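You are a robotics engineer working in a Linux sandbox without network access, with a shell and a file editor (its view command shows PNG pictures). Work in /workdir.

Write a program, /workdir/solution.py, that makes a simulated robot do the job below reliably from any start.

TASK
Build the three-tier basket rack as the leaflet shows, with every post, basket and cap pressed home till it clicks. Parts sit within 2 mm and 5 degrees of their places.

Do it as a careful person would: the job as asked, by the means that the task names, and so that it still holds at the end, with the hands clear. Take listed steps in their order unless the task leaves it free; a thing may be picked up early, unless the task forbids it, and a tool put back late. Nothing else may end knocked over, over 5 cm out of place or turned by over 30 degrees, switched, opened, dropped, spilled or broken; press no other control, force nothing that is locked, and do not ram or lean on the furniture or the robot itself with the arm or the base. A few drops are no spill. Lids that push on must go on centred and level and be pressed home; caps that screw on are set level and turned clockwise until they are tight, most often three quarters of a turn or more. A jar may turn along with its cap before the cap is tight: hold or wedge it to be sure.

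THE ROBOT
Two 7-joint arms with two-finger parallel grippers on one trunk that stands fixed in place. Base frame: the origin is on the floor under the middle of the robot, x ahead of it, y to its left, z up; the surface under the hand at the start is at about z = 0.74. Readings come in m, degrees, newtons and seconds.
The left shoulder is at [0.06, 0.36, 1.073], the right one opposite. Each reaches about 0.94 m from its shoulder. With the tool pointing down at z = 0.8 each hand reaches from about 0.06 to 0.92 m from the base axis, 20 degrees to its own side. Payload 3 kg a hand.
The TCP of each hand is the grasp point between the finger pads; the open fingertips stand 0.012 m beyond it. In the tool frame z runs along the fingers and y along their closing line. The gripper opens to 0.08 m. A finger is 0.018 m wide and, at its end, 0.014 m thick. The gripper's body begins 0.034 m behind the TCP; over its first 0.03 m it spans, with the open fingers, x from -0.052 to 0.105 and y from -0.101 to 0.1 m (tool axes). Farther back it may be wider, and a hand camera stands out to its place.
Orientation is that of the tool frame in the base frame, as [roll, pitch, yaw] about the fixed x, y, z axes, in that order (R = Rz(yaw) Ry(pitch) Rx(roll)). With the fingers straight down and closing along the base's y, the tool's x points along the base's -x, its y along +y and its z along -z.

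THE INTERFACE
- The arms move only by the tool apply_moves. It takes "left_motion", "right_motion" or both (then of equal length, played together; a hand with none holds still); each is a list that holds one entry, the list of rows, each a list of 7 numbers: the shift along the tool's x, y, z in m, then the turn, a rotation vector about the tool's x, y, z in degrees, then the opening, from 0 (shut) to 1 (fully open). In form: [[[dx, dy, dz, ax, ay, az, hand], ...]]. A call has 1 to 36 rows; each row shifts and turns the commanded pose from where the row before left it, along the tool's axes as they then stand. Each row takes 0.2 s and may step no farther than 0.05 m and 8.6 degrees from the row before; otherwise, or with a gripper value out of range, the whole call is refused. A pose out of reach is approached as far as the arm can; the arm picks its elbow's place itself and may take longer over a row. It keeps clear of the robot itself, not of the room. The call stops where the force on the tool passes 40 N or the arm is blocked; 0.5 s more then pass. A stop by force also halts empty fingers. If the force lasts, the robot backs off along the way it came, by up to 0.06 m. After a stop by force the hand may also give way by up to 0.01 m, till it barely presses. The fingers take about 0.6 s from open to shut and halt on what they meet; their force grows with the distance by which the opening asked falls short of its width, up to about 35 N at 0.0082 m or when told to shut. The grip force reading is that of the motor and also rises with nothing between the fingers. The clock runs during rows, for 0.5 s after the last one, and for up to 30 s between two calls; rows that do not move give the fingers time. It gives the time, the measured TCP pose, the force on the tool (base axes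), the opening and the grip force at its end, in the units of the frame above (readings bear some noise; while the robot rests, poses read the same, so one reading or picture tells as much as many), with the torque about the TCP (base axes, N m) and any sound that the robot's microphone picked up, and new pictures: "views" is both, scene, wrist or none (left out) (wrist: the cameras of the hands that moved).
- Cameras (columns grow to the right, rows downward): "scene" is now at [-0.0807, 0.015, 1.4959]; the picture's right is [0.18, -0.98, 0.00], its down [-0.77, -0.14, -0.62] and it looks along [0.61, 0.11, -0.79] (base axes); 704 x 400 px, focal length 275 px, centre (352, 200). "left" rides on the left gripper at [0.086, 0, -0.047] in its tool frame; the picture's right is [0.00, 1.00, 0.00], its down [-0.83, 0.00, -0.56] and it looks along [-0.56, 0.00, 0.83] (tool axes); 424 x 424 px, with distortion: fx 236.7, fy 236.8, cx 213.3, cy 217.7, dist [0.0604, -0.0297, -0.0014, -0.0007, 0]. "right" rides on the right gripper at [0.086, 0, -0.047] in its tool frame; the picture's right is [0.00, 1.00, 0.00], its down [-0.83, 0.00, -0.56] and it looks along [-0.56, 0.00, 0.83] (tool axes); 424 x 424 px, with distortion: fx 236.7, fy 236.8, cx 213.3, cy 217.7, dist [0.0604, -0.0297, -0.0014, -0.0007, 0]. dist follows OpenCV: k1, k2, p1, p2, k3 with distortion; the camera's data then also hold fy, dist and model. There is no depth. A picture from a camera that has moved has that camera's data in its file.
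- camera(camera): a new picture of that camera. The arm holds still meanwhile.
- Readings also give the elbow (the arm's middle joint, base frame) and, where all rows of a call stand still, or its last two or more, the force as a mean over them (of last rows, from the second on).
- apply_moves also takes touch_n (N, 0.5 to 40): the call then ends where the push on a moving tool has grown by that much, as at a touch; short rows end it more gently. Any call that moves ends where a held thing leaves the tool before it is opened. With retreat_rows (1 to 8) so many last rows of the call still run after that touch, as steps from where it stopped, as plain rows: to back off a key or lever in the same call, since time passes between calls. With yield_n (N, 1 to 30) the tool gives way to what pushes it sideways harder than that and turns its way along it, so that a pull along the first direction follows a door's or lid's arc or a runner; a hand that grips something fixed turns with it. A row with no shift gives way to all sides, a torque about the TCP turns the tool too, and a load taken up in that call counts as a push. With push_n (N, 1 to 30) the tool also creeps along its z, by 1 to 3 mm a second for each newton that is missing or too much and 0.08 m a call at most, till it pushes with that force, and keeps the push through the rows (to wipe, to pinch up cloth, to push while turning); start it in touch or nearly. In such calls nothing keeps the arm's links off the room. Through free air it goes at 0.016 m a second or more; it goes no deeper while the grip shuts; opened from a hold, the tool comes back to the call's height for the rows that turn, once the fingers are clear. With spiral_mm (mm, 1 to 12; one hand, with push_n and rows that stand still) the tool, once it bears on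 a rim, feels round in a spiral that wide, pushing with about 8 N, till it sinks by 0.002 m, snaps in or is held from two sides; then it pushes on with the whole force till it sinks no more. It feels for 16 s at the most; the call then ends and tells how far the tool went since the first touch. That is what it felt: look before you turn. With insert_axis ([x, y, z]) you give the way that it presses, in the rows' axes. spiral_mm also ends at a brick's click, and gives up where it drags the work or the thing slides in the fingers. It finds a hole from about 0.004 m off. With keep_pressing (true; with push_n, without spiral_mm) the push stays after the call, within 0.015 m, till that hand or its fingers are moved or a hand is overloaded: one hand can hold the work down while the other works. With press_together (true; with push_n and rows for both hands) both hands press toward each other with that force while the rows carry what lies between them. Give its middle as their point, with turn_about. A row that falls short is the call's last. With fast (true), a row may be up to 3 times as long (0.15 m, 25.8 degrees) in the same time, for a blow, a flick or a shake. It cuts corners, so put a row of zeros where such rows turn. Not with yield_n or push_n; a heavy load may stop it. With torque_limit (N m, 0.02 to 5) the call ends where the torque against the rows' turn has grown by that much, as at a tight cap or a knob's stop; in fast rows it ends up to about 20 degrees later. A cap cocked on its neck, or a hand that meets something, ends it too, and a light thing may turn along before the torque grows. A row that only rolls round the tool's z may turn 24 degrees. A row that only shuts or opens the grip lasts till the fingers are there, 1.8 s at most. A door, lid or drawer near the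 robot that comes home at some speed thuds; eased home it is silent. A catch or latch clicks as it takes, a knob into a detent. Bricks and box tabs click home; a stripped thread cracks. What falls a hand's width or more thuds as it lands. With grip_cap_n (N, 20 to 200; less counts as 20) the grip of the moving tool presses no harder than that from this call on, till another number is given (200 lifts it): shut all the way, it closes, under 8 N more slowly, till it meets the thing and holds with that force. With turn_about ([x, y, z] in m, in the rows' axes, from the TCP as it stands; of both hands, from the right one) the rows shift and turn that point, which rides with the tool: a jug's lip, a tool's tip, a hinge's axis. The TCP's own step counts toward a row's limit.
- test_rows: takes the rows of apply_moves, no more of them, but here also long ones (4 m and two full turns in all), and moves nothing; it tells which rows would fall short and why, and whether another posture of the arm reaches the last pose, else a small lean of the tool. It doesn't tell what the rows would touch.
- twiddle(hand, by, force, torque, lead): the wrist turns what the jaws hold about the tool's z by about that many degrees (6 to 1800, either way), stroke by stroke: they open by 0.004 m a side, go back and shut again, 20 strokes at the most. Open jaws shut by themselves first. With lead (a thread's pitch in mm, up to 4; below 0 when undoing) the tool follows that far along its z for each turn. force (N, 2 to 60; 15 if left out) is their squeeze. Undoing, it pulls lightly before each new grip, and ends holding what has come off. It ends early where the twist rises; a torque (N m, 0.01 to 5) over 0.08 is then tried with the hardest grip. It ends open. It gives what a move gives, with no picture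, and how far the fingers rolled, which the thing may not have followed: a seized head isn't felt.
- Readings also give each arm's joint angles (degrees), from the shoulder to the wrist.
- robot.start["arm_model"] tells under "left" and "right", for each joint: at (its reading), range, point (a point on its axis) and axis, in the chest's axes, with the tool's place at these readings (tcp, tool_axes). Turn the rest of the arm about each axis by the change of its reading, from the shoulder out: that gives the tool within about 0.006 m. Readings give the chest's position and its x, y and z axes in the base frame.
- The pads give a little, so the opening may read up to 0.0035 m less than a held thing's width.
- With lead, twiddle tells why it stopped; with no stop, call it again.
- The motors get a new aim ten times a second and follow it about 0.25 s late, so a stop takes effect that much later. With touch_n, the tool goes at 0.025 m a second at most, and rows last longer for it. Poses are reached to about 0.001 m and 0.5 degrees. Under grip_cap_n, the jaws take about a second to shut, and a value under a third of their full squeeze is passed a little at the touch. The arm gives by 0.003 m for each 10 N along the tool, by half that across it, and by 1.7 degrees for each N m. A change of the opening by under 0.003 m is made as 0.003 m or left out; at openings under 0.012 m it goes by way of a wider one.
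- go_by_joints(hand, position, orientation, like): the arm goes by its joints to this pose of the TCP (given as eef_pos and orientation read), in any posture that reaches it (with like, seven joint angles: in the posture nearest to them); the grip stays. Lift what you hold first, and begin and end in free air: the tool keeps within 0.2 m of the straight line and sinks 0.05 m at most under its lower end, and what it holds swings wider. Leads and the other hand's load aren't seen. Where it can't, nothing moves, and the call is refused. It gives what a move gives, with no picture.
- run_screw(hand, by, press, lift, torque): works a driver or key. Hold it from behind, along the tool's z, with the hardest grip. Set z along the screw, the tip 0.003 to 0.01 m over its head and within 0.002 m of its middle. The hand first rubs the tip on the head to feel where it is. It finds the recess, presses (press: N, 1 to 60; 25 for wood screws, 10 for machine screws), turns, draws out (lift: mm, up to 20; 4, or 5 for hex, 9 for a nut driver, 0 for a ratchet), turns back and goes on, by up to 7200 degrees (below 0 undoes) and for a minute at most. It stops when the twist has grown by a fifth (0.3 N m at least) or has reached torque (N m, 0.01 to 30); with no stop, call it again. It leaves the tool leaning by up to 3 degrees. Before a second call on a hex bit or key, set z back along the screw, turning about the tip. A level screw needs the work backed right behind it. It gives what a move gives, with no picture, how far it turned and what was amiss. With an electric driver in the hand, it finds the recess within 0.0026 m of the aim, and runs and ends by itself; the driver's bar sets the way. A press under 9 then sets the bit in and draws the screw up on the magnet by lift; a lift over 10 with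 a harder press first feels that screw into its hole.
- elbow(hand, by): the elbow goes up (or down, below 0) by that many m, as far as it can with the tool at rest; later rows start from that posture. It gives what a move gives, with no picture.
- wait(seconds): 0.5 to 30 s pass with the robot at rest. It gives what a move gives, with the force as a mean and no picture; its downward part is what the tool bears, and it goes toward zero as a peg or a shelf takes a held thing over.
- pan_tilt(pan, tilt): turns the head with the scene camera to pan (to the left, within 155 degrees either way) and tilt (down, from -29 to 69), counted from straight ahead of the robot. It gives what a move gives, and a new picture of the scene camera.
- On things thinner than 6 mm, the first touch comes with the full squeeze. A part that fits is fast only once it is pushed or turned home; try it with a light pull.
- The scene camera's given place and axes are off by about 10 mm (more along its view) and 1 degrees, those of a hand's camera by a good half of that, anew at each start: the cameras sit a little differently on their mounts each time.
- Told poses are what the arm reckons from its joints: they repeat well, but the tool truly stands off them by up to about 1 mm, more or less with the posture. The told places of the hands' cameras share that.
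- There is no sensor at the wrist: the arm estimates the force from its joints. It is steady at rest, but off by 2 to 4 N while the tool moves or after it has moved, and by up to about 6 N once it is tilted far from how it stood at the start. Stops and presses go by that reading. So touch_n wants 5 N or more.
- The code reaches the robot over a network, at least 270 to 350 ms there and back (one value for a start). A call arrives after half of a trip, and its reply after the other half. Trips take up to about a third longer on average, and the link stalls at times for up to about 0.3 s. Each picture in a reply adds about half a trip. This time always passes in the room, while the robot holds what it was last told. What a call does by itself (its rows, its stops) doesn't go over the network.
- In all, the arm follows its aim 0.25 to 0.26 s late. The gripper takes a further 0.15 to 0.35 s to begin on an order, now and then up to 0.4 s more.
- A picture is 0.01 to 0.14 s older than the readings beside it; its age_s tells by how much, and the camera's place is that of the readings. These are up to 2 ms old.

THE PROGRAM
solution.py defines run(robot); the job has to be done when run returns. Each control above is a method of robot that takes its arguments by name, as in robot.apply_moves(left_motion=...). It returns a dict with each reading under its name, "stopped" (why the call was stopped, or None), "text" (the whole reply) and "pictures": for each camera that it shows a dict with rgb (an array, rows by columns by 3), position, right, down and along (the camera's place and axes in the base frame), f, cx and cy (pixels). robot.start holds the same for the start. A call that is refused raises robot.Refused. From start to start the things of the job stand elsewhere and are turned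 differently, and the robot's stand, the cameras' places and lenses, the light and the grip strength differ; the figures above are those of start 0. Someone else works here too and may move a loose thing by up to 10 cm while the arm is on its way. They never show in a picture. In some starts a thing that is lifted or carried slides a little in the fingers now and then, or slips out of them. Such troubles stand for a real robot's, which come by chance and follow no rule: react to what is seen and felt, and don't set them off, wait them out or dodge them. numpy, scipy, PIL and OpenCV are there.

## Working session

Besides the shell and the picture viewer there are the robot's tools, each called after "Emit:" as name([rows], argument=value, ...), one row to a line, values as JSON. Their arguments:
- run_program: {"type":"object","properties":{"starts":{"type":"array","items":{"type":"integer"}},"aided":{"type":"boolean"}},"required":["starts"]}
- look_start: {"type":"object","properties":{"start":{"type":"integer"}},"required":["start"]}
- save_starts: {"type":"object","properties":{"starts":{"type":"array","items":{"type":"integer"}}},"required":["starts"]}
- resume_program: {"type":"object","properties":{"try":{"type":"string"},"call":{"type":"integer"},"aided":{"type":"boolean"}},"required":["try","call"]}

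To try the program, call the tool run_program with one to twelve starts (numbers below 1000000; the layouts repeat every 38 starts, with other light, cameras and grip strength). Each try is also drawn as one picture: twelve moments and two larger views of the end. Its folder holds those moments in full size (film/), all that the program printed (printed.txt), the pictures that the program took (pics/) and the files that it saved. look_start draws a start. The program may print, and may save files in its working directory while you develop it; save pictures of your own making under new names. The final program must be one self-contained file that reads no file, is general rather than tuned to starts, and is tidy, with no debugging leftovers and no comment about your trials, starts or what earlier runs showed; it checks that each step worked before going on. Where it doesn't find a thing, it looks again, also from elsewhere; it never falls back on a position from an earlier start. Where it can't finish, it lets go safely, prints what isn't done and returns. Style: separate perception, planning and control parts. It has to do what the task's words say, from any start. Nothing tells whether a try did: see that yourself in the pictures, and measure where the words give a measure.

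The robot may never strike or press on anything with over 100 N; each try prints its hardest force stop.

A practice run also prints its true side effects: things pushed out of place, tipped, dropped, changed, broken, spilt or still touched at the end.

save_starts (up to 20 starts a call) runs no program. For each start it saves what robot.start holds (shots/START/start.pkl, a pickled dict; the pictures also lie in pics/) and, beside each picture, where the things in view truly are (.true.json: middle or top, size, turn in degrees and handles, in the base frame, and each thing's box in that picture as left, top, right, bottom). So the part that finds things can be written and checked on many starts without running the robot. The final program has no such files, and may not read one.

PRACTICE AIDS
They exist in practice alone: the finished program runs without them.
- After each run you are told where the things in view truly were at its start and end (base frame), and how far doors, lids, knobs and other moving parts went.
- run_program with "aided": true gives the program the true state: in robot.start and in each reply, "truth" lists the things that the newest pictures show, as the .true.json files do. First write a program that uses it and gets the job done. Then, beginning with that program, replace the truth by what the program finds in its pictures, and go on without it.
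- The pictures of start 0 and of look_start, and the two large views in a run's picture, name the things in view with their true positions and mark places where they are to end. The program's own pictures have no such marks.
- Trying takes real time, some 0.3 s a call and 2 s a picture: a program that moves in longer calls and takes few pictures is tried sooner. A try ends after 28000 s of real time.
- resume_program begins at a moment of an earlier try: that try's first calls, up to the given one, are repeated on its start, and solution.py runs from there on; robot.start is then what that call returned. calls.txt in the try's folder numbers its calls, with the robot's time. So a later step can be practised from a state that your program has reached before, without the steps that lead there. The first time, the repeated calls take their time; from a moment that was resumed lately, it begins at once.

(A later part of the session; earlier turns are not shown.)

```bash
cd /workdir/dev; cat data.py; ls /tmp/*.py | tail -30; ls -t /tmp/*.py | head -3 | xargs -I{} sh -c 'echo "== {}"; cat {}'
```

```text
import sys,pickle,json,glob,os,time
sys.path.insert(0,'/workdir/dev')
from sol import *
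from PIL import Image
np.set_printoptions(precision=4,suppress=True,linewidth=170)
class FakeArm:
    def __init__(s,name): s.name=name; s.mount=np.zeros(6); s.side=SIDES[name]; s.load=None; s.gains=None
CT=frame((.086,0,-.047),Rotation.from_matrix(np.column_stack([[0,1,0],[-0.8261,0,-0.5635],[-0.5635,0,0.8261]])).as_rotvec())
def picview(f,arm,gap=.08):
    d=json.load(open(f[:-4]+'.json')); d['rgb']=np.array(Image.open(f).convert('RGB'))
    told=frame(d['position'],Rotation.from_matrix(np.column_stack([d['right'],d['down'],d['along']])).as_rotvec())
    arm.pose=told@inverse(CT); arm.gap=gap; v=View(d,arm); v.file=f; return v
def truth(s): return json.load(open(f'/workdir/shots/{s%38}/pics/000_scene.true.json'))['things']
STARTS=[6,11,23,4,7,13,16,22,28,31,34]
def load(s,calibrated=True):
    arms={n:FakeArm(n) for n in SIDES}; out=[]
    if calibrated and os.path.exists(f'/tmp/mount{s}.pkl'):
        m=pickle.load(open(f'/tmp/mount{s}.pkl','rb'))
        for n in arms: arms[n].mount=m[n]
    d=glob.glob(f'/workdir/runs/01[78]_start{s}')[0]
    files=sorted(f for f in glob.glob(d+'/pics/*.png') if 'scene' not in f)
    if os.path.exists(d+'/views.pkl'): tags=[x[0] for x in pickle.load(open(d+'/views.pkl','rb'))]
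    else: tags=[l.split()[2] for l in open(d+'/printed.txt') if l.startswith('SHOT')]
    for f,t in zip(files,['start']*2+tags):
        v=picview(f,arms['left' if 'left' in f else 'right']); v.tag=t; out.append(v)
    return arms,out
def true_basket(s,c):
    t=[t for t in truth(s) if t['name'].endswith(c+' basket')][0]
    return level_frame((*t['centre'][:2],.751),t['yaw']),t['tilt']
def show(ims,path='/tmp/m1.png',cols=4):
    ims=[np.clip(i,0,255).astype(np.uint8) for i in ims]; ims=[np.dstack([i]*3) if i.ndim==2 else i for i in ims]
    h=max(i.shape[0] for i in ims); w=max(i.shape[1] for i in ims)
    ims=[np.pad(i,((0,h-i.shape[0]),(0,w-i.shape[1]),(0,0))) for i in ims]
    while len(ims)%cols: ims.append(np.zeros_like(ims[0]))
    Image.fromarray(np.vstack([np.hstack(ims[i:i+cols]) for i in range(0,len(ims),cols)])).save(path)
def unplain(x):
    if isinstance(x,list): return [unplain(i) for i in x]
    if isinstance(x,tuple) and len(x)==2 and isinstance(x[0],str) and x[0] in('World','Part'): return {'World':World,'Part':Part}[x[0]](**{k:unplain(v) for k,v in x[1].items() if k!='site'})
    return x
@functools.lru_cache(None)
def run_gains(run,name):
    if 'white_balance' not in globals(): return None
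    for f in sorted(glob.glob(f'/workdir/runs/{run}/pics/*_{name}.png'),key=lambda f:int(os.path.basename(f).split('_')[0])):
        g=white_balance(np.array(Image.open(f).convert('RGB'),np.float32))
        if g is not None: return g
class Event:
    def __init__(s,run,files,clock,tag,views,data):
        s.run,s.files,s.clock,s.tag,s.raw=run,files,clock,tag,views; s.__dict__.update({k:unplain(v) for k,v in data.items()})
    @property
    def views(s):
        out=[]
        for n,name,mount,tool,gap in s.raw:
            a=FakeArm(name); a.mount=mount; a.pose=tool; a.gap=gap; a.load=s.tag=='load' or None; f=s.files[n]; a.gains=run_gains(s.run,name)
            d=json.load(open(f[:-4]+'.json')); d['rgb']=np.array(Image.open(f).convert('RGB')); v=View(d,a); v.file=f; out.append(v)
        return out
def events(run,tag=None):
    d='/workdir/runs/'+run; files=sorted((f for f in glob.glob(d+'/pics/*.png') if 'scene' not in f),key=lambda f:(int(os.path.basename(f).split('_')[0]),f)); f=open(d+'/events.pkl','rb'); out=[]
    while True:
        try: e=pickle.load(f)
        except EOFError: return out
        if tag in(None,e[1]): out.append(Event(run,files,*e))
def overlay(v,kind,pose,scale=2,crop=None,colour=(255,0,0)):
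    im=cv2.resize(v.rgb.astype(np.uint8),None,fx=scale,fy=scale,interpolation=cv2.INTER_CUBIC)
    if pose is not None:
        pts=np.vstack([HOLES,SOCKETS]) if kind in COLOURS else outline(v,kind,pose)[0]
        for p in v.project(transform(pose,pts)) if len(pts) else []: cv2.circle(im,tuple(np.round((p+.5)*scale-.5).astype(int)),1 if kind in COLOURS or scale>2 else 0,colour,-1)
        if crop:
            c=np.clip(np.round(v.project(transform(pose,MIDDLES.get(kind,np.zeros(3))))).astype(int),crop,424-crop); im=im[(c[1]-crop)*scale:(c[1]+crop)*scale,(c[0]-crop)*scale:(c[0]+crop)*scale]
    return im
def ring_overlay(im,v,rack,scale):
    for s in SOCKETS:
        for p in v.project(transform(rack,rings([(.0078,0)],24)+s)): cv2.circle(im,tuple(np.round((p+.5)*scale-.5).astype(int)),0 if scale<4 else 1,(0,255,0),-1)
    return im
def top_down(w,part=None,tools=(),extra=(),centre=None,half=.26,px=400,title=''):
    c=(part.middle if centre is None else np.asarray(centre))[:2]; im=np.full((px,px,3),235,np.uint8); k=px/2/half
    P=lambda p:(int(px/2-(p[1]-c[1])*k),int(px/2-(p[0]-c[0])*k))
    cv2.line(im,P((w.front_edge,-2)),P((w.front_edge,2)),(0,0,0),1)
    for b in w.boards: cv2.fillConvexPoly(im,cv2.convexHull(np.array([P(p) for p in transform(b,np.pad(box(BOARD_LOW,BOARD_HIGH),((0,0),(0,1))))])),(220,190,140))
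    pts=w.obstacles([part]); 
    for p in pts[np.argsort(pts[:,2])]: h=np.clip((p[2]-w.table)/.16,0,1); cv2.circle(im,P(p),2,(int(120*(1-h)),int(200*(1-h)),int(120+135*h)),-1)
    for e in extra:
        for p in e: cv2.circle(im,P(p),1,(200,0,200),-1)
    if part:
        for p in part.points(): cv2.circle(im,P(p),2,(255,0,0),-1)
    for t,o in tools:
        for lo,hi in hand_boxes(o)[:6]: cv2.polylines(im,[cv2.convexHull(np.array([P(p) for p in transform(t,box(lo,hi))]))],True,(0,0,0),1)
    cv2.putText(im,title,(4,14),0,.45,(0,0,0),1); return im
def cases():
    return [(r,c,unplain(w),i) for r,c,w,i in pickle.load(open('/workdir/dev/cases.pkl','rb'))]
/tmp/d.py
/tmp/d4.py
/tmp/drops.py
/tmp/e.py
/tmp/e1.py
/tmp/ends.py
/tmp/exp.py
/tmp/exp_site.py
/tmp/litter.py
/tmp/mont.py
/tmp/pokes.py
/tmp/reg.py
/tmp/reg2.py
/tmp/sites.py
/tmp/slips.py
/tmp/slips2.py
/tmp/sol_old.py
/tmp/t.py
/tmp/t1.py
/tmp/t2.py
/tmp/tail.py
/tmp/tb.py
/tmp/tc.py
/tmp/tp.py
/tmp/tw.py
/tmp/v1.py
/tmp/v2.py
/tmp/v3.py
/tmp/v4.py
/tmp/wb.py
== /tmp/a.py
from data import *
import sol; sol.log=lambda *a:None
for run,t in (('042_start204',1056),('043_start204',929),('043_start204',955),('043_start204',1112),('043_start204',1250)):
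    w=min(events(run,'state'),key=lambda e:abs(e.clock-t)).world; w.site=w.rack; w.failed=[]
    for d in w.parts('divider'):
        p=plan_drag(w,d); g=rate_grasps(w,d,SIDES); print(t,fmt(d.pose),g and round(g[0].cost,1),p and (p[0],p[2]), p and round(rate_grasps(w,Part('divider',shifted(d.pose,p[2])),SIDES,[d])[0].cost,1))
== /tmp/_edit.py
from ed import *
sub('05_world.py','block((-0.005, -0.056, 0.004), (0.005, 0.056, 0.011))','block((-0.005, -0.061, 0.004), (0.005, 0.061, 0.011))')
sub('22_plans.py','2 * (leeway < 0.01), 0.001, lift + 0.0035))','2 * (leeway < 0.01), 0.002, lift + 0.0035))')
redef('22_plans.py','plan_drag','''def plan_drag(world, divider):
    """An arm, its tool pose on a lying divider, and a shift to where that is easier to grasp; or None."""
    plate, points = divider.points(), world.obstacles([divider])
    points = points[np.abs(points - divider.middle).max(1) < 0.45]
    kerbs = points[np.abs(points[:, 2] - plate[:, 2].min() - 0.012) < 0.01]

    def room(shift):
        local = transform(inverse(shifted(divider.pose, shift)), kerbs) - MIDDLES['divider']
        return np.minimum((np.abs(local[:, ::2]) - (0.058, 0.025)).max(1), 0.01)

    def is_free(shift):
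        way = np.outer((0.25, 0.5, 0.75, 1), shift)
        over_ground = plate[:, 2] - world.ground(plate + way[:, None])
        return all((room(step) > room(way[0] * 0) - 0.001).all() for step in way) \\
            and -0.003 < over_ground.min() and over_ground.max() < 0.03 and (plate + shift)[:, 0].min() > world.front_edge + 0.005

    def cost_after(shift):
        grasps = rate_grasps(world, Part('divider', shifted(divider.pose, shift)), SIDES, [divider])
        failures = sum(np.linalg.norm(tool[:3, 3] - divider.middle - shift) < 0.05 for tool in world.failed)
        return grasps[0].cost + 2 * failures + 10 * np.linalg.norm(shift) if grasps else np.inf

    cost_to_beat = cost_after(np.zeros(3)) - 2.5
    shifts = filter(is_free, plane_grid((-0.09, -0.09), (0.09, 0.09), 0.015).reshape(-1, 3)) if cost_to_beat > 0 else []
    tools = [tool_pose(divider.middle + FINGERTIP * UP, yaw) for yaw in np.arange(-180, 180, 30)]
    for cost, shift in sorted(((cost_after(shift), shift) for shift in shifts), key=first)[:20]:
        strain, arm, tool = min(((sum(pose_cost(world, arm, shifted(tool, u * shift), 0.0, points, 0.001) for u in (0, 0.5, 1))
                                  + abs(tool_angles(tool)[0]) / 180, arm, tool) for arm in SIDES for tool in tools), key=first)
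        if cost < cost_to_beat and np.isfinite(strain):
            return arm, tool, shift
    return None
''')
sub('22_plans.py','room(way[0] * 0)','room(np.zeros(3))')
sub('40_job.py','''            self.world.failed.append(tool)
            self.locate(divider''','''            self.world.failed.append(tool)
            self.locate(divider''')
== /tmp/tail.py
import base64,zlib
STATE=pickle.loads(zlib.decompress(base64.b64decode("eJztnQuQXFd550eybMteMJSLZWGBlJNyHBUQYwfYdbIkjTFgYsVaFmeBSmGEZI0ZGVnSjkbOmJhHoPwKk90Et7NsiB28hiSkvBQPV2ANZIwfGAxylIRnABvzku+1ZakLgmETyjvdff/Tc3/fPTP9uLdv3+7vX4Uk/+bMud8533fPOf+R+vD2Ddc/cd1US2+pb1o49nf3zO7aUV849jWt31tobtv2XdP1hafu3n/p3stP33rRntnp0y/dv2tu57bZ2W2X1xeO23fRtl3bZuvXLX1bq83S7zvmLt873STrLz6rfu01V9dfVd+0+ZiFdS+qb9my5bzHl9T6ZfPUXH37ORvXH37OqSd96FCtftVSu4UTL57ds3tu6/SON07XZ46feeI5Gx+9ovbC19/29eTrG7Zvm136yrELT9g6O33Rnt375mb3XzS39LCZjQvH797Rjuq6+uapK+vnrNtebz973flnrzv/Weuvqs+cuLB++5krY7oiI6ZrX3LhX6yfcrlcLpfL5XK5XC6Xy+VyuVwul8vlcrlcLpfL5XK5XC6Xy+VyuVyu/LWuW5UdqGvo6ro2vDgmT14crpC6rw0vjomTF4crpB5qw4tj0uTF4QrKi8MVUi+14cUxYfLicIXUU214cUyWvDhcIfVWG14cEyUvDldIPdaGF8ckyYvDFVKvteHFMUHy4nAF5cXhCqnn2vDimBx5cUyAek+y531SlEtteHGMp7w4XEF5bbhCyqU2vDrGU14crqC8OFwh5VQbXhzjKC8OV1BeHK6gvDhcIeVVG14cYygvDldQXhyukHKrDS+O8ZMXhysoLw5XSPnVhhfH2MmLwxWUF4crpBxrw4tj3OTF4QrKi8MVUp61sUZxeAlVTV4crqCGVxxeG5WTF4crKC8OV1BDK47uKsg1SvLicAU1rOLoroJcIyUvDldQQyqO7irINVrKtTjWtftb+nWVx5QxSldfyrc4lP+MP3lxVE+FFMeqKnvErq41/OJYLo91yS+tzWhFRCXMgitTJRVHcjBpbTupMFr/4QUyGiqjOLRatP7Y/l87kuWgptKLiasclVIcq6ldLWVPi6upsmuhC5U9RZOrsjOfq9YYamfIXU3DVGf3m1q5mk1OtQ4zd67qyIvDFZQXhyssLw5XUF4crqC8OFxheXG4gvLicAU1vsUxviMbnsZzCv0nfLloPOevqj//HbWIRyqYvFTR4ug75qIGWq3p604V/ZujvmMubLyVmr5uVe3i6DnofP86tXoT15smrDj6+icEa3WSx4hGVRUcYp4rx8AqYoCjpMoN0IvDFVS/efHicAXlxeEKyovDFZQXhysoLw5XUF4crqC8OFxBeXF0r3EeW6YmuTh6DXSqn2+qsiayOMZoKIVqEmujh1GXHWi5msjiGGQwozm8jMBzCDS3klhlPkdPYzWYpooZTj/ZH4P5TAXby1hGdHTFZKf/Gsjl8aVqZbDJdWErRlGpsRSTnTyroo/Hj4hUFaO6MKytItJTQG1Udn7HQPlmx4tjTJW6X6zfPrw4XCF5cbiC8uJwBeXF4QqqiOLw6hgTeW24giqiOLw6xkReG66QiqgNL44x0SQVR2ZkmSzzu/MOp2cNfXonqDgyI8uCmWMYgXENfX4nqDgy8juVtZzo/+rLwiKDW1sZ07t6SJ1v6DP0cS2OjDAyQsuMN3MMozAsWxqZK2Hmtw3wwPEsDrtOZIaWsZyMprikdVkc4YpZI1OF1MYIzG4gkhE9aXan1mjWKo4uT91T3SyFY1ocgUiya6P8cPtWptPqfulYq/exLI4eIgk1Kn0MeSprkJNaHFmRpIOaSrXN4KWPoXh19+JMQnFMBYoD4Ybaj46GGdZYFoc9coSCCoY7AoPIR4OMY6yLIwWyT2+rVE1RwQ1Z4beii28dx+Lg2KdWK44eex4orhIUWhgntzjSSWzHlG3/e411FMbWm1YvjtWSNbbFsV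KrhdRzcYza4LpW+kTeKY7wgCahNlafgJ77GiyW8oTI9Z+rvTiTURyj2tlQlR34pBdHrqrw8Ho9mnpxTJB6NbVeHJOuqXXBg5cXh2vdKscRLw5Xtrw4XEF5cbiC8uJwBeW14QqqiOLw6hgTeW24gvLicAXlxeEKyovDFZQXhysoLw5XWF4crqC8OFxBeXG4gvLicAXlxeEKyovDFZQXhysoLw5XUF4crqAKKA6vjnGRF4crKC8OV1BeHK6gvDhcQXlxuILy4nAF5cXhCsqLwxWWF4ere3lxuNZSP0XhpTFJ8gXC1YW8KFwul8vlcrlcLpfL5XKNuPr4Oaj/YGwilHdleH1USqtmqpja8PKoiMqpDa+OKmi1JBVYGl4eFVBZ64YXx+irzNrw8hhtrZ6d4ovDq2N0VXpteHWMrNZIzVCKw6tjNLVWZrw4JldrJsaLY2K1dmK8OIrWqI6+i7R4cQxHIzcT3cTixTFEjdCkdPV4L44BVc2xdZcSL47BVM2xdRm1F8dAqubYug3ai2MAVXRoXQftxdG/Kjqy7oP24uhbFR1YD1F7cfSrig6rl6i9OPpTVUfVU9heHH2pqoPqLeyxLo7CnlvR0ug17vEujoIeXN3a6LX9GBdHMdVR0croI3AvjlHocyjqPfBxL47cHz3UweT5rD4CH+/iyL86hjuUHKPvp6sxL46cq2PoI8ntgX11NAHFkefbN/yR5PPE/nrx4uilr7x66ump5fUx7sWR4+teWZvSd31NRHHk8vJV9+e8fXeQS+pHujjyqY4yhzDgs/v/9jyKY20NNroBVX4EpWqAsU9AceSwdFS4tgYZ+iQUx6DVUXr8A2jAgU9AcQxWHeWH378Gi30yimOQ6ig/+P416G46GcXRf3WMQOx9a9DYvTjW+LbcIxmeBv8ByYQUR3/VMRKRL6vXf8c1+AMnpTj6qY6RiHuFevsHoDk8b2KKo/fqGI2wV6qXjxXk8bjJKY4eq2NUok6phw+r5fG0CSqOnv7ybHSiTqnrz8fn8rAJK44ePmBeaCh9q6uwcprziSqO7idthGKmuggsrzmfrOLosjpGKWKrNWPLbconrDi6qo6RCjhDa0SX35RPWnF0kfnRijdLq8aX45RPXHGsmfvRijZbq4SY54xPZHGsPrdd9lGu1oisj3kpbZj5xJqT1pjbLnsoW6tG1ufMlDPOnILNR6vPbdc9lK1w/Dl+UKesgZSnYETdRjqcSVtL3Y+rX5U0jnKVHVLXgQ5nzrpQn/F3rTJGUb6yguo+zuHMWTdaY0iDauiDGA2ZqHoJczhz1q1WRFTILA1lAKOldFi9RTmcOetdxUxS9cLOQYqq9yh7HHu+U7nKgwqYomrGnYNWLsg9xTicOetVRcxQVQPPTz2H2P2Qm78VOK32gUXMTAUDz1E9RrjKMFu1gB+XVHiChxL6iBdHj3/XtsY4syxyRad3CKEXGH0p6nGkFZ7eIYReYPSlaI2R+srRTcRDiL4U9Zqn4qa46OktMOIhRF+KestTcRNc/PQOI/ZJKg4z1CpP7zBin6jiWDHWqS5aj/T8DiX2sSqOLgY7tfzXYV4cpQVfiroY7JSKo5vmeaisoY5y8KVozbF2fkQ6tB+elzTUkQ6+FHU75NYP04f1NyulDnUkYy9FXQ5Xgy54Ylc8saSxjmrspajL4a74bRgqb6yjGnsp6m3YRU2ofVLZYx212EvR6uPUr8nKUfzM6sElDHbEYy9Dq49zxa9DLY4qLx3FhF6KhjJfvavCgy0m9FLU06CLm9GMh5U62JELvRQNZb76UHUHW0jk5Wgo89WHqjvaYiIvRcOYrn5U3dEWE3kpGsZ09aPqjraYyMvQMGarP1V2vMUEXoaGMFl9qrLjLSbwMjSEyepTlR1vMYGXoSFMVp+q7IALCrwEFT9X/aqyAy4o8BJU/Fz1raoOuJi4y1Dxc9W3qjriguIuQYVPVf+q6ogLirsEFT5VA6iiIy4m7BJU+EwNolEe8iodFRN2CcpnpgpSRcdcUNjDV9ETNZAqOuaCwh66ip6nwVTRURcV9rBV8DQNqmqOuqCoh66Cp2lQVXPUBUU9dBU8TYOqmsMuKuphq9hZGlyVHHZBQQ9dxc7S4KrkuIsKesgqdI7yUCUHXlTQQ1ahc5SHKjnywoIeroqcolxUybEXGPQwVdwE5aRKjr3AoIeo4uYnN1Vx9AXGPEQVNj35qfzRs+HKb8/usMCYh6jcUlicih/+WjPR/nqq9Tr+1ziq0LTmo+KHv+ZUdJoHvnc8VXhqc1Dh4+9iKsKTVmR0JauwjOaowse//OdVJyQwY0VGV7IKy2iOKn783U1J9peLjK5kFZbRHFX8BAw0J4WGV6ryT2UBKn4GBpqUwR4/0HcXq/wzWYCKn4KBZmWwhw/y3Q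WriFzmriFMwiDTMtijB/nuYlVMMvPWEOahx4nJ78FeHIOq7GkqTCM9trKz3qXKnqbCNNJjKzvrXarsaSpIzZGN8NjKznqXKnuaClLr73vLDiKssrPepcqepoI04kMrO+tdquxpKkajPrSSk96typ6mnnX9id9pR16fq29fOH7fRdO7p2cvr888feYZm6eurM886+r6q+qbNq87/5QTNh9zVX3mxIX1F59Vv/aaNj5m5qQtW7ac9/iSWr9snlrq5dqXTH1jauqVf/g/d5/8zkdqL3h+U3cubrnzO/f/481Ha+JnXXv2G75/8A7DX/Hgm5/yoXM/Y/hvf/cD773rlNsN/9xlf/vn//55nzZ86m2XfGruumtq5C9+4D8v/endht/+c1c+/F8+caPhpzzvW6ce9/sfsO1bz/0/tv937Tr0Lx/8iO3nGz996yWfutXwqedc/dSv3/dxw7/dnIYHb7PPvfeml/3NDz9tePv32w1/aSuezxie5MXwU1tx3mX4U97ZfPJnDf/XL81Hp535OcMfuaL2wtff9nnDv7k0m9ef8wXDD36xpcB4Dxj+V8/8nR3/6YG/C8zDwWW+ZfuTX/urtz5SO6OZxus7dSh+8BdaAzac9SPO/r/QDO9nj9Se20zjY53+xdm/OPtv1/3h2m/9x+aLcbvhzKM483jP5mYHh00e9VzG//Il+qX5wyZ+8aTeLG+9L//d9JO8p4Y/s/Ue3b3M7z7lw7Mzf3zY1JXaM847/3nT6/7HHTZO8U+04vlbwxnnZ1rjOax1w/TP90t841dv3vvrJ95jOOP8jRObDR81cb6ote48atY9ca576qc1S1csGs5xfXruuqdtePWjZn1T+6QODef7K85xffI3n7D+OVfb/sW/dt9jF3z3A580nP2Ls///8Prblr5yxPQvzvVQnP2Ls/+lb17q4Uht05kbb3nm79y1SM68iDMv4pz/j91w5C8/u9nG3yr764/UHjqt+eDbTHuOq53vI8m+cI9pz/GKc7y//NHmF+x4xZN1Zpm3HvfYEbPP3tJaZ48k69V8gM+Y/rm+iXMe1A/nQZzvo+J82tebBXe36f/J7T8Yzvn5cnMaNx418yPO9USc67l4Mi7D2+vGx5f5P57f3EiWntsax8dM+6R+DE/qzXDu++qf+0VzdTjpl5fHa+aB63O6/868ndxar+28iZ/V2o8641oq5qWDwNHaa1t19WHDj7bm7a8NP6M1Pzeb/tt19R7DX/zC5ot/h4kz2fcN57j+vpVXOy7x7HPFUe2zy+1PahWc7Uec/RxoHXtsP+Js31qeT2yY9uJs//nWPmfbb2y9YA0TZ/v80DDrYSsdFzSS9/RenEMa5lwnznOdOM91ivOVrRevE3+z13ftaii/OIc0zPrcfEt+7sqGWWfUT5t34m+fQ2w/d7T294ZZD8XpO8S5Dqj/5PxvONcB9cP3RZzvizjfF/Fvt/bl9xrO9USc63maz9fIud+l+7/RcPqp5fbwU8v9w081V7GP3tDQumry+JO3NuP8hOHcX5afi/1FnOuqONdVcZ7DxXkOF+e5V3Ee/YfmAm59k3z0odddMX/pr1sfTa56Jlc9k6ueybWPkyvv5Mo7ufJu2id5N/0neTf9JD7axJn4aHLl3Tw3yTu58k6uvJMr7+TKO7nyTq5zHbl8NLnWW3Ktt9njPWC4fHT2PBxc5vTR5DoXkbN+6KPF6aPJ2T99tDh9NDnzSB8tTh/N5zJ++mhy+WjDEx9BLh9NrnOaOH002zNO+mhynXvJGSd9tGmP94s+mpxx0keL00eTc92jjybnuOij2V4+mpzvL320OH00uXw0OfunjxanjybnekgfTc7+6aPJmRf6aHLOP320OH0023Nc9NFsz/HSR4vTR5PLR4vTR4vTR2fzGdM/1zf6aPbDeaCPZpzy0exfPpqc80MfTc71hD6aXOdncvlocfpotpePJte5l5z7Pn20OH00++H6TB8tTh9NLh8tTh9NLl9ALl/A/uWjyeWjyeWjyTku+mjy7HNFx/+K00eTsx/6aHK2p48mZ3v6aHH66PT5oWHWQ/ro9DmkYc519NHkPNfRR4vTR6fPCQ2zPtNHsx/56PQ5xPZDH01O30Efzf7lo8m5DtBHk/N9oY8ml48m53pCH53N52vk3O/oo8npp+ijTf/wU/TRnE/5aHLuL/TR5FxX6aPJeQ6njybnuZc+Wpw+ev3h55x60oeOLHO9p+SqZ3LVM7nqmVz7OLnyTq68kyvvpn2Sd9N/knfTT+KjTZyJjyZX3s1zk7yTK+/kyju58k6uvJMr7+Q615HLR5NrvSXXeps93gOGy0dnz8PBZU4fTa5zETnrhz5anD6anP3TR4vTR5Mzj/TR4vTRfC7jp48ml482PPER5PLR5Dqnid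NHsz3jpI8m17mXnHHSR5v2eL/oo8kZJ320OH00Odc9+mhyjos+mu3lo8n5/tJHi9NHk8tHk7N/+mhx+mhyrof00eTsnz6anHmhjybn/NNHi9NHsz3HRR/N9hwvfbQ4fTS5fLQ4fbQ4fXQ2nzH9c32jj2Y/nAf6aMYpH83+5aPJOT/00eRcT+ijyXV+JpePFqePZnv5aHKde8m579NHi9NHsx+uz/TR4vTR5PLR4vTR5PIF5PIF7F8+mlw+mlw+mpzjoo8mzz5XdPyvOH00OfuhjyZne/pocranjxanj06fHxpmPaSPTp9DGuZcRx9NznMdfbQ4fXT6nNAw6zN9NPuRj06fQ2w/9NHk9B300exfPpqc6wB9NDnfF/pocvlocq4n9NHZfL5Gzv2OPpqcfoo+2vQPP0UfzfmUjybn/kIfTc51lT6anOdw+mhynnvpo8Xpo19wytbXnP3go8tc7ym56plc9UyueibXPk6uvJMr7+TKu2mf5N30n+Td9JP4aBNn4qPJlXfz3CTv5Mo7ufJOrryTK+/kyju5znXk8tHkWm/Jtd5mj/eA4fLR2fNwcJnTR5PrXETO+qGPFqePJmf/9NHi9NHkzCN9tDh9NJ/L+OmjyeWjDU98BLl8NLnOaeL00WzPOOmjyXXuJWec9NGmPd4v+mhyxkkfLU4fTc51jz6anOOij2Z7+Whyvr/00eL00eTy0eTsnz5anD6anOshfTQ5+6ePJmde6KPJOf/00eL00WzPcdFHsz3HSx8tTh9NLh8tTh8tTh+dzWdM/1zf6KPZD+eBPppxykezf/locs4PfTQ51xP6aHKdn8nlo8Xpo9lePppc515y7vv00eL00eyH6zN9tDh9NLl8tDh9NLl8Abl8AfuXjyaXjyaXjybnuOijybPPFR3/K04fTc5+6KPJ2Z4+mpzt6aPF6aPT54eGWQ/po9PnkIY519FHk/NcRx8tTh+dPic0zPpMH81+5KPT5xDbD300OX0HfTT7l48m5zpAH03O94U+mlw+mpzrCX10Np+vkXO/o48mp5+ijzb9w0/RR3M+5aPJub/QR5NzXaWPJuc5nD6anOde+mhx+uiZC979B3NPsT6aXPVMrnomVz2Tax8nV97JlXdy5d20T/Ju+k/ybvpJfLSJM/HR5Mq7eW6Sd3LlnVx5J1feyZV3cuWdXOc6cvlocq235Fpvs8d7wHD56Ox5OLjM6aPJdS4iZ/3QR4vTR5Ozf/pocfpocuaRPlqcPprPZfz00eTy0YYnPoJcPppc5zRx+mi2Z5z00eQ695IzTvpo0x7vF300OeOkjxanjybnukcfTc5x0UezvXw0Od9f+mhx+mhy+Why9k8fLU4fTc71kD6anP3TR5MzL/TR5Jx/+mhx+mi257joo9me46WPFqePJpePFqePFqePzuYzpn+ub/TR7IfzQB/NOOWj2b98NDnnhz6anOsJfTS5zs/k8tHi9NFsLx9NrnMvOfd9+mhx+mj2w/WZPlqcPppcPlqcPppcvoBcvoD9y0eTy0eTy0eTc1z00eTZ54qO/xWnjyZnP/TR5GxPH03O9vTR4vTR6fNDw6yH9NHpc0jDnOvoo8l5rqOPFqePTp8TGmZ9po9mP/LR6XOI7Yc+mpy+gz6a/ctHk3MdoI8m5/tCH00uH03O9YQ+OpvP18i539FHk9NP0Ueb/uGn6KM5n/LR5Nxf6KPJua7SR5PzHE4fTc5zL320OH30n15196f/8tzDy1zvKbnqmVz1TK56Jtc+Tq68kyvv5Mq7aZ/k3fSf5N30k/hoE2fio8mVd/PcJO/kyju58k6uvJMr7+TKO7nOdeTy0eRab8m13maP94Dh8tHZ83BwmdNHk+tcRM76oY8Wp48mZ//00eL00eTMI320OH00n8v46aPJ5aMNT3wEuXw0uc5p4vTRbM846aPJde4lZ5z00aY93i/6aHLGSR8tTh9NznWPPpqc46KPZnv5aHK+v/TR4vTR5PLR5OyfPlqcPpqc6yF9NDn7p48mZ17oo8k5//TR4vTRbM9x0UezPcdLHy1OH00uHy1OHy1OH53NZ0z/XN/oo9kP54E+mnHKR7N/+Whyzg99NDnXE/pocp2fyeWjxemj2V4+mlznXnLu+/TR4vTR7IfrM320OH00uXy0OH00uXwBuXwB+5ePJpePJpePJue46KPJs88VHf8rTh9Nzn7oo8nZnj6anO3po8Xpo9Pnh4ZZD+mj0+eQhjnX0UeT81xHHy1OH50+JzTM+kwfzX7ko9PnENsPfTQ5fQd9NPuXjybnOkAfTc73hT6aXD6anOsJfXQ2n6+Rc7+jjyann6KPNv3DT9FHcz7lo8m5v9BHk3NdpY8m5zmcPpqc5176aHH66Pv+70+O/tObH1nmek/JVc/kqmdy1T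O59nFy5Z1ceSdX3k37JO+m/yTvpp/ER5s4Ex9Nrryb5yZ5J1feyZV3cuWdXHknV97Jda4jl48m13pLrvU2e7wHDJePzp6Hg8ucPppc5yJy1g99tDh9NDn7p48Wp48mZx7po8Xpo/lcxk8fTS4fbXjiI8jlo8l1ThOnj2Z7xkkfTa5zLznjpI827fF+0UeTM076aHH6aHKue/TR5BwXfTTby0eT8/2ljxanjyaXjyZn//TR4vTR5FwP6aPJ2T99NDnzQh9Nzvmnjxanj2Z7jos+mu05XvpocfpocvlocfpocfrobD5j+uf6Rh/NfjgP9NGMUz6a/ctHk3N+6KPJuZ7QR5Pr/EwuHy1OH8328tHkOveSc9+njxanj2Y/XJ/po8Xpo8nlo8Xpo8nlC8jlC9i/fDS5fDS5fDQ5x0UfTZ59ruj4X3H6aHL2Qx9Nzvb00eRsTx8tTh+dPj80zHpIH50+hzTMuY4+mpznOvpocfro9DmhYdZn+mj2Ix+dPofYfuijyek76KPZv3w0OdcB+mhyvi/00eTy0eRcT+ijs/l8jZz7HX00Of0UfbTpH36KPprzKR9Nzv2FPpqc6yp9NDnP4fTR5Dz30keL00dPtT43/bDx0eSqZ3LVM7nqmVz7OLnyTq68kyvvpn2Sd9N/knfTT+KjTZyJjyZX3s1zk7yTK+/kyju58k6uvJMr7+Q615HLR5NrvSXXeps93gOGy0dnz8PBZU4fTa5zETnrhz5anD6anP3TR4vTR5Mzj/TR4vTRfC7jp48ml482PPER5PLR5DqnidNHsz3jpI8m17mXnHHSR5v2eL/oo8kZJ320OH00Odc9+mhyjos+mu3lo8n5/tJHi9NHk8tHk7N/+mhx+mhyrof00eTsnz6anHmhjybn/NNHi9NHsz3HRR/N9hwvfbQ4fTS5fLQ4fbQ4fXQ2nzH9c32jj2Y/nAf6aMYpH83+5aPJOT/00eRcT+ijyXV+JpePFqePZnv5aHKde8m579NHi9NHsx+uz/TR4vTR5PLR4vTR5PIF5PIF7F8+mlw+mlw+mpzjoo8mzz5XdPyvOH00OfuhjyZne/pocranjxanj06fHxpmPaSPTp9DGuZcRx9NznMdfbQ4fXT6nNAw6zN9NPuRj06fQ2w/9NHk9B300exfPpqc6wB9NDnfF/pocvlocq4n9NHZfL5Gzv2OPpqcfoo+2vQPP0UfzfmUjybn/kIfTc51lT6anOdw+mhynnvpo8Xpo9ufm46NjyZPf96/w9Of9+/w9Of9Ozx9z0mHpz8X3+Hpz8V3ePpz8Svapz4Xv6L/1OfiV/STumdsRZype8Y6PP25+BXPTX0uvsOVd/L05+Jj5sXw9OfiOzz9ufgOT9970+Hpe8Y6PH0fRYen76PgeA8Ynr5njPNwcJln3zMWB+4ZiwP3jMWBe8biwD1jceCesThwz1gcuGcsNj6anHnMvmcsDtwzFgfuGYuNjzY8dc9SbHw0efoemzhwz1hsfLR49j1jceCesThwz1gcuGcsDtwzFgfuGYsD94zFgXvG4sA9Y3HgnrE4cM9YHLhnLA7cMxYH7hmLA/eMxYF7xuLAPWNx4J6xOHDPWBy4ZywO3DMWB+4ZiwP3jMWBe8biwD1jceCesThwz1gcuGcsDtwzFgfuGYsD94zFgXvG4sA9Y3HgnrE4cM9YHLhnLA7cMxYH7hkjnzH9c33LvmcsDtwzFgfuGYsD94zFgXvG4sA9Y3HgnrHY+GhyrufZ94zFxkeLZ98zFhsfTZ6+Fyg2Ppr9c7/IvmcsNj46u//OvGXfMxYH7hmLA/eMxYF7xuLAPWNx4J6xOHDPWBy4ZywO3DMWB+4ZiwP3jMWBe8biwD1jceCesThwz1gcuGcsDtwzFgfuGYsD94zFgXvG4sA9Y3HgnrHY+Ghynuuy7xmLA/eMxYF7xmLjo8Wz7xmLA/eMxcZHi2ffMxYbH03OdSD7nrHY+Gj2w/cl+56x2Pho8vQ9Y7Hx0eRcz7PvGYuNj87u/0bD6aey7xmLjY8Wz75nLDY+mpz7S/Y9Y7Hx0eRcV7PvGYuNjybnuTf7njHj1xYvbn1u2vpoctUzueqZXPVMrn2cXHknV97JlXfTPsm76T/Ju+kn8dEmzsRHkyvv5rlJ3smVd3LlnVx5J1feyZV3cp3ryOWjybXekmu9zR7vAcPlo7Pn4eAyp48m17mInPVDHy1OH03O/umjxemjyZlH+mhx+mg+l/HTR5PLRxue+Ahy+WhyndPE6aPZnnHSR5Pr3EvOOOmjTXu8X/TR5IyTPlqcPpqc6x59NDnHRR/N9vLR5Hx/6aPF6aPJ5aPJ2T99tDh9NDnXQ/pocvZPH03OvNBHk3P+6aPF6aPZnuOij2Z7jpc+Wpw+mlw+Wpw+Wpw+OpvPmP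65vtFHsx/OA30045SPZv/y0eScH/pocq4n9NHkOj+Ty0eL00ezvXw0uc695Nz36aPF6aPZD9dn+mhx+mhy+Whx+mhy+QJy+QL2Lx9NLh9NLh9NznHRR5Nnnys6/lecPpqc/dBHk7M9fTQ529NHi9NHp88PDbMe0kenzyENc66jjybnuY4+Wpw+On1OaJj1mT6a/chHp88hth/6aHL6Dvpo9i8fTc51gD6anO8LfTS5fDQ51xP66Gw+XyPnfkcfTU4/RR9t+oefoo/mfMpHk3N/oY8m57pKH03Oczh9NDnPvfTR4vTR7c9NR8ZHk6c/79/h6c/7d3j68/4dnr7npMPTn4vv8PTn4js8/bn4Fe1Tn4tf0X/qc/Er+kndM7YiztQ9Yx2e/lz8iuemPhff4co7efpz8RHzYnj6c/Ednv5cfIen773p8PQ9Yx2evo+iw9P3UXC8BwxP3zPGeTi4zLPvGYsC94xFgXvGosA9Y1HgnrEocM9YFLhnLArcMxYZH03OPGbfMxYF7hmLAveMRcZHG566ZykyPpo8fY9NFLhnLDI+Wjz7nrEocM9YFLhnLArcMxYF7hmLAveMRYF7xqLAPWNR4J6xKHDPWBS4ZywK3DMWBe4ZiwL3jEWBe8aiwD1jUeCesShwz1gUuGcsCtwzFgXuGYsC94xFgXvGosA9Y1HgnrEocM9YFLhnLArcMxYF7hmLAveMRYF7xqLAPWNR4J6xKHDPWBS4ZywK3DMWBe4ZiwL3jJHPmP65vmXfMxYF7hmLAveMRYF7xqLAPWNR4J6xKHDPWGR8NDnX8+x7xiLjo8Wz7xmLjI8mT98LFBkfzf65X2TfMxYZH53df2fesu8ZiwL3jEWBe8aiwD1jUeCesShwz1gUuGcsCtwzFgXuGYsC94xFgXvGosA9Y1HgnrEocM9YFLhnLArcMxYF7hmLAveMRYF7xqLAPWNR4J6xKHDPWGR8NDnPddn3jEWBe8aiwD1jkfHR4tn3jEWBe8Yi46PFs+8Zi4yPJuc6kH3PWGR8NPvh+5J9z1hkfDR5+p6xyPhocq7n2feMRcZHZ/d/o+H0U9n3jEXGR4tn3zMWGR9Nzv0l+56xyPhocq6r2feMRcZHk/Pcm33PmPFri19sfW76IeOjyVXP5KpnctUzufZxcuWdXHknV95N+yTvpv8k76afxEebOBMfTa68m+cmeSdX3smVd3LlnVx5J1feyXWuI5ePJtd6S671Nnu8BwyXj86eh4PLnD6aXOcictYPfbQ4fTQ5+6ePFqePJmce6aPF6aP5XMZPH00uH2144iPI5aPJdU4Tp49me8ZJH02ucy8546SPNu3xftFHkzNO+mhx+mhyrnv00eQcF30028tHk/P9pY8Wp48ml48mZ//00eL00eRcD+mjydk/fTQ580IfTc75p48Wp49me46LPprtOV76aHH6aHL5aHH6aHH66Gw+Y/rn+kYfzX44D/TRjFM+mv3LR5Nzfuijybme0EeT6/xMLh8tTh/N9vLR5Dr3knPfp48Wp49mP1yf6aPF6aPJ5aPF6aPJ5QvI5QvYv3w0uXw0uXw0OcdFH02efa7o+F9x+mhy9kMfTc729NHkbE8fLU4fnT4/NMx6SB+dPoc0zLmOPpqc5zr6aHH66PQ5oWHWZ/po9iMfnT6H2H7oo8npO+ij2b98NDnXAfpocr4v9NHk8tHkXE/oo7P5fI2c+x19NDn9FH206R9+ij6a8ykfTc79hT6anOsqfTQ5z+H00eQ899JHiy80H9f4Qa05O9869Tu1q7/2lm8+9/kP1564vrkT/qB2W+s8Zfmv3dqsUMvb56PvGv4rrQXB8tNb+6flf/XZ5kLxPcPfv5SVr95s+fua4R/3fcP/7K7mwC1/T3P277W83trHfmD4H7Um1nLNH/k1rfXskOHt+rL87c2yetpDhv/rBxtLGbO8Vc7f6vATWuvtodpLllbVX/jGg4a3ju8nRcu8tVwdOlRrTfMbOu0VX2va/thy9vO2JO72+vag4Wz/e81WS3V3XrOsntppr3G21z3L2c/vJuNnP+Js/6OfNQ+2kWkvzvZ7Whu5bS/+4+Zr9s+d+X+kuS08bNuLs/0bL24qNu3F2f57reXathdn+62tF/dh016c9dNaRuZse3G2b5XDEdtenO3b58ZHTH71c5WfNHeRu2x79qOfk7Afcfajn0uwvTjb6+cDbC/eOrbe0mkvn8727fdQ/78flrf3Bcvb/vg7hnO9Fed6K871VpzrrTjXW3Gut+Jcb8W53opzvRXneivO9Vac660411txrrfiXG+VR6633B9v+zcfedIblt5P7o/kyhe58kWufJErX+TKF7nyRa58kStf5MoXufJFrnyRa/7IlS9y5Ytc+SJXvsi1bohzfyTX+i/O/V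Gc+yM5++H+SM723B/FuT+Ssx/uj+Rsz/2RnO25P5JrPxLn/kjO9twfydme+yM523N/JGf9cH8kZ3vuj+Rsz/1RnPsj27Mf7o/k7If7Iznbc38k1/4ozv1RnPsjufZHcu2P5FxvuT+Sc73l/kjO9Zb7IznXW+6P5FxvuT+Sc73l/kjO9Zb7IznXW+6P4twfD//G915y3f+KzP5IrnyRK1/kyhe58kWufJErX+TKF7nyRa58kStf5MoXueaPXPkiV77IlS9y5Ytc64Y490dyrf/i3B/FuT+Ssx/uj+Rsz/1RnPsjOfvh/kjO9twfydme+yO59iNx7o/kbM/9kZztuT+Ssz33R3LWD/dHcrbn/kjO9twfxbk/sj374f5Izn64P5KzPfdHcu2P4twfxbk/kmt/JNf+SM71lvsjOddb7o/kXG+5P5JzveX+SM71lvsjOddb7o/kXG+5P5JzveX+KM798ZTZf3fZZ7/4kNkfyZUvcuWLXPkiV77IlS9y5Ytc+SJXvsiVL3Lli1z5Itf8kStf5MoXufJFrnyRa90Q5/5IrvVfnPujOPdHcvbD/ZGc7bk/inN/JGc/3B/J2Z77Iznbc38k134kzv2RnO25P5KzPfdHcrbn/kjO+uH+SM723B/J2Z77ozj3R7ZnP9wfydkP90dytuf+SK79UZz7ozj3R3Ltj+TaH8m53nJ/JOd6y/2RnOst90dyrrfcH8m53nJ/JOd6y/2RnOst90dyrrfcH8W5P/72B8774E8fP2T2R3Lli1z5Ile+yJUvcuWLXPkiV77IlS9y5Ytc+SJXvsg1f+TKF7nyRa58kStf5Fo3xLk/kmv9F+f+KM79kZz9cH8kZ3vuj+LcH8nZD/dHcrbn/kjO9twfybUfiXN/JGd77o/kbM/9kZztuT+Ss364P5KzPfdHcrbn/ijO/ZHt2Q/3R3L2w/2RnO25P5JrfxTn/ijO/ZFc+yO59kdyrrfcH8m53nJ/JOd6y/2RnOst90dyrrfcH8m53nJ/JOd6y/2RnOst90fx+lx9+8Jx2/dsm92xr35hfdPM02eesXnqyvrMs66uv6q+afO6zRs2b7iqPvO8a895+7N+cPLhu390pHbS54+84p4v/HVtKlFryjc/IL6odlMpfQ3/PTX1eEtHam977rZ3fO6xQ+braR1txbpafGrH72z/W9j7a+xPf2r/G7mDi6Hn9hLf9MKxu/bs2TfdnMuFDa/cNjtXf0vzT2/auXtHfeH4HTsv27ljera+sGFvs9Fqoznrm499/rX331R747GL8+v/5chydO1/Yf2AeE3t9PUNzQ30vq8Gou1tNAsn7Ny9b+/0RXPTO+rX7l8K7Jylwcy8bOblM+f2E3prrYjuD4aeZyJmtjQDXkrHvr175pqlvTT5e/Zvb45k6c/HXbxt5672Hzfs2zm3eiaSeX9R0v1yeDcla4Qem26n4bwvmAm9g90MZ2HD7LaL3rRqmH/w1ne84Or46trP3/njx/c+3nn9fv7e8z55y5OWju5tvviupJ2+fuYND/+/T53w58Ew7/j4gZ133XS4uzCPnds5PbuvvvmYhRP27947O71vX7N0luZ75672fG/aPLUU9frNx0wvHL9v1565dkKWUrWwcd/+2cumL1/672sWNmybvXRf+83ZNX3xXNa6dNyVrWGfceGHf3zM9Veeu/jS+Zu/8vQfXrh43Rnf2njJaS9bvOXMW7ee/ReX1na/8vfOP++9L6099owNp13ceP1iM8wt59bqP/vh37zspi+sNqHP/sX44Xc8/9HF+/5s9g8fP+3LtW3v/8az3/enly1ecOzN7/61dd+tffiS533l5F/6cu2OP9m79abnP1o7ZdMlbzj7q/+2dsW2X/mvZzz7M7Ubnn3rq7fM7q/d/KV/2Prq97xu8ejZG5707WYCfjb92Pe22XUqa0LPrd28FOa9t79zrr5w7OzON86sOhdvPvm3Htr6+GtqL3znL/23t33/0sW77vnpo3fc/6bFJ736xh+d/uS31D764o89YfqPLqi94iN3xl+5c76HuUhiWvzVG171v1/+wE3LNd4+Fv9TLc07Y3tG69/Lfj30Si/+yfsv/OHvP9zodS727z/9/wNX8g6P")))
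def unplain(x):
    if isinstance(x,list): return [unplain(i) for i in x]
    if isinstance(x,tuple) and len(x)==2 and x[0] in('World','Part'):
        cls={'World':World,'Part':Part}[x[0]]; return cls(**{k:unplain(v) for k,v in x[1].items() if k in cls.__dataclass_fields__})
    return x
SEED, HAZARD, DROP_MOST, STOP_AT = 1, {'divider':.15}, {'divider':2}, None
class Dropper:
    """Practice only: lets a carried part go at a random row of a free move."""
    def __init__(s, robot): s.robot = robot; s.arm = None; s.n = collections.Counter(); s.rng = np.random.default_rng(SEED)
    def __getattr__(s, k): return getattr(s.robot, k)
    def apply_moves(s, **k):
        key = next(x for x in k if x.endswith('_motion')); rows = k[key][0]; load = s.arm and s.arm.load
        if not load or s.n[load.kind] >= DROP_MOST.get(load.kind, 0): return s.robot.apply_moves(**k)
        hits = [i for i, r in enumerate(rows) if np.linalg.norm(r[:3]) + np.linalg.norm(r[3:6]) / 200 > .015 and s.rng.random() < HAZARD[load.kind]]
        if not hits: return s.robot.apply_moves(**k)
        at = max(0, hits[0] - 2); rows = rows[:at + 4]; s.n[load.kind] += 1
        for r in rows[at:]: r[6] = s.arm.held_gap / .08 + (.2 if load.kind in COLOURS else .1)
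        s.robot.apply_moves(**{key: [rows]}); s.robot.apply_moves(**{key: [[[0] * 6 + rows[-1][6:]] * 4]}); r = s.robot.apply_moves(**{key: [[[0] * 7] * 3]})
        log('INJECT', load.kind, np.round(r[key[:-7] + '_eef_pos'], 3)); r['stopped'] = 'injected drop'; return r
_move, _step = Arm.move, Builder.next_step
def move(self, *a, **k):
    self.robot.arm = self
    try: _move(self, *a, **k)
    finally: self.robot.arm = None
def step(self):
    if STOP_AT and self.world.next_kind() == STOP_AT: raise self.arms['left'].robot.Refused('stop')
    _step(self)
Arm.move, Builder.next_step = move, step
def experiment(b, robot):
    d = Dropper(robot)
    for a in b.arms.values(): a.robot = d
    try: b.build()
    except robot.Refused as r: print(r)
    b.finish(); print("left", b.world.left_to_do())

def run(robot):
    robot.start.setdefault('pictures',{})
    b=Builder(robot); b.world=unplain(STATE['world']); b.surveyed=STATE['surveyed']; b.calibrated=set(SIDES); b.surveys=1; b.first_views=[]
    for n,(mount,load,gap,aim,opening) in STATE['arms'].items():
        a=b.arms[n]; a.mount,a.load,a.held_gap,a.opening=mount,unplain(load),gap,opening; a.taken_at=shifted(aim,-.025*UP)
        if difference(aim,a.pose)[0]<.002: a.aim=aim
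    experiment(b,robot)
```

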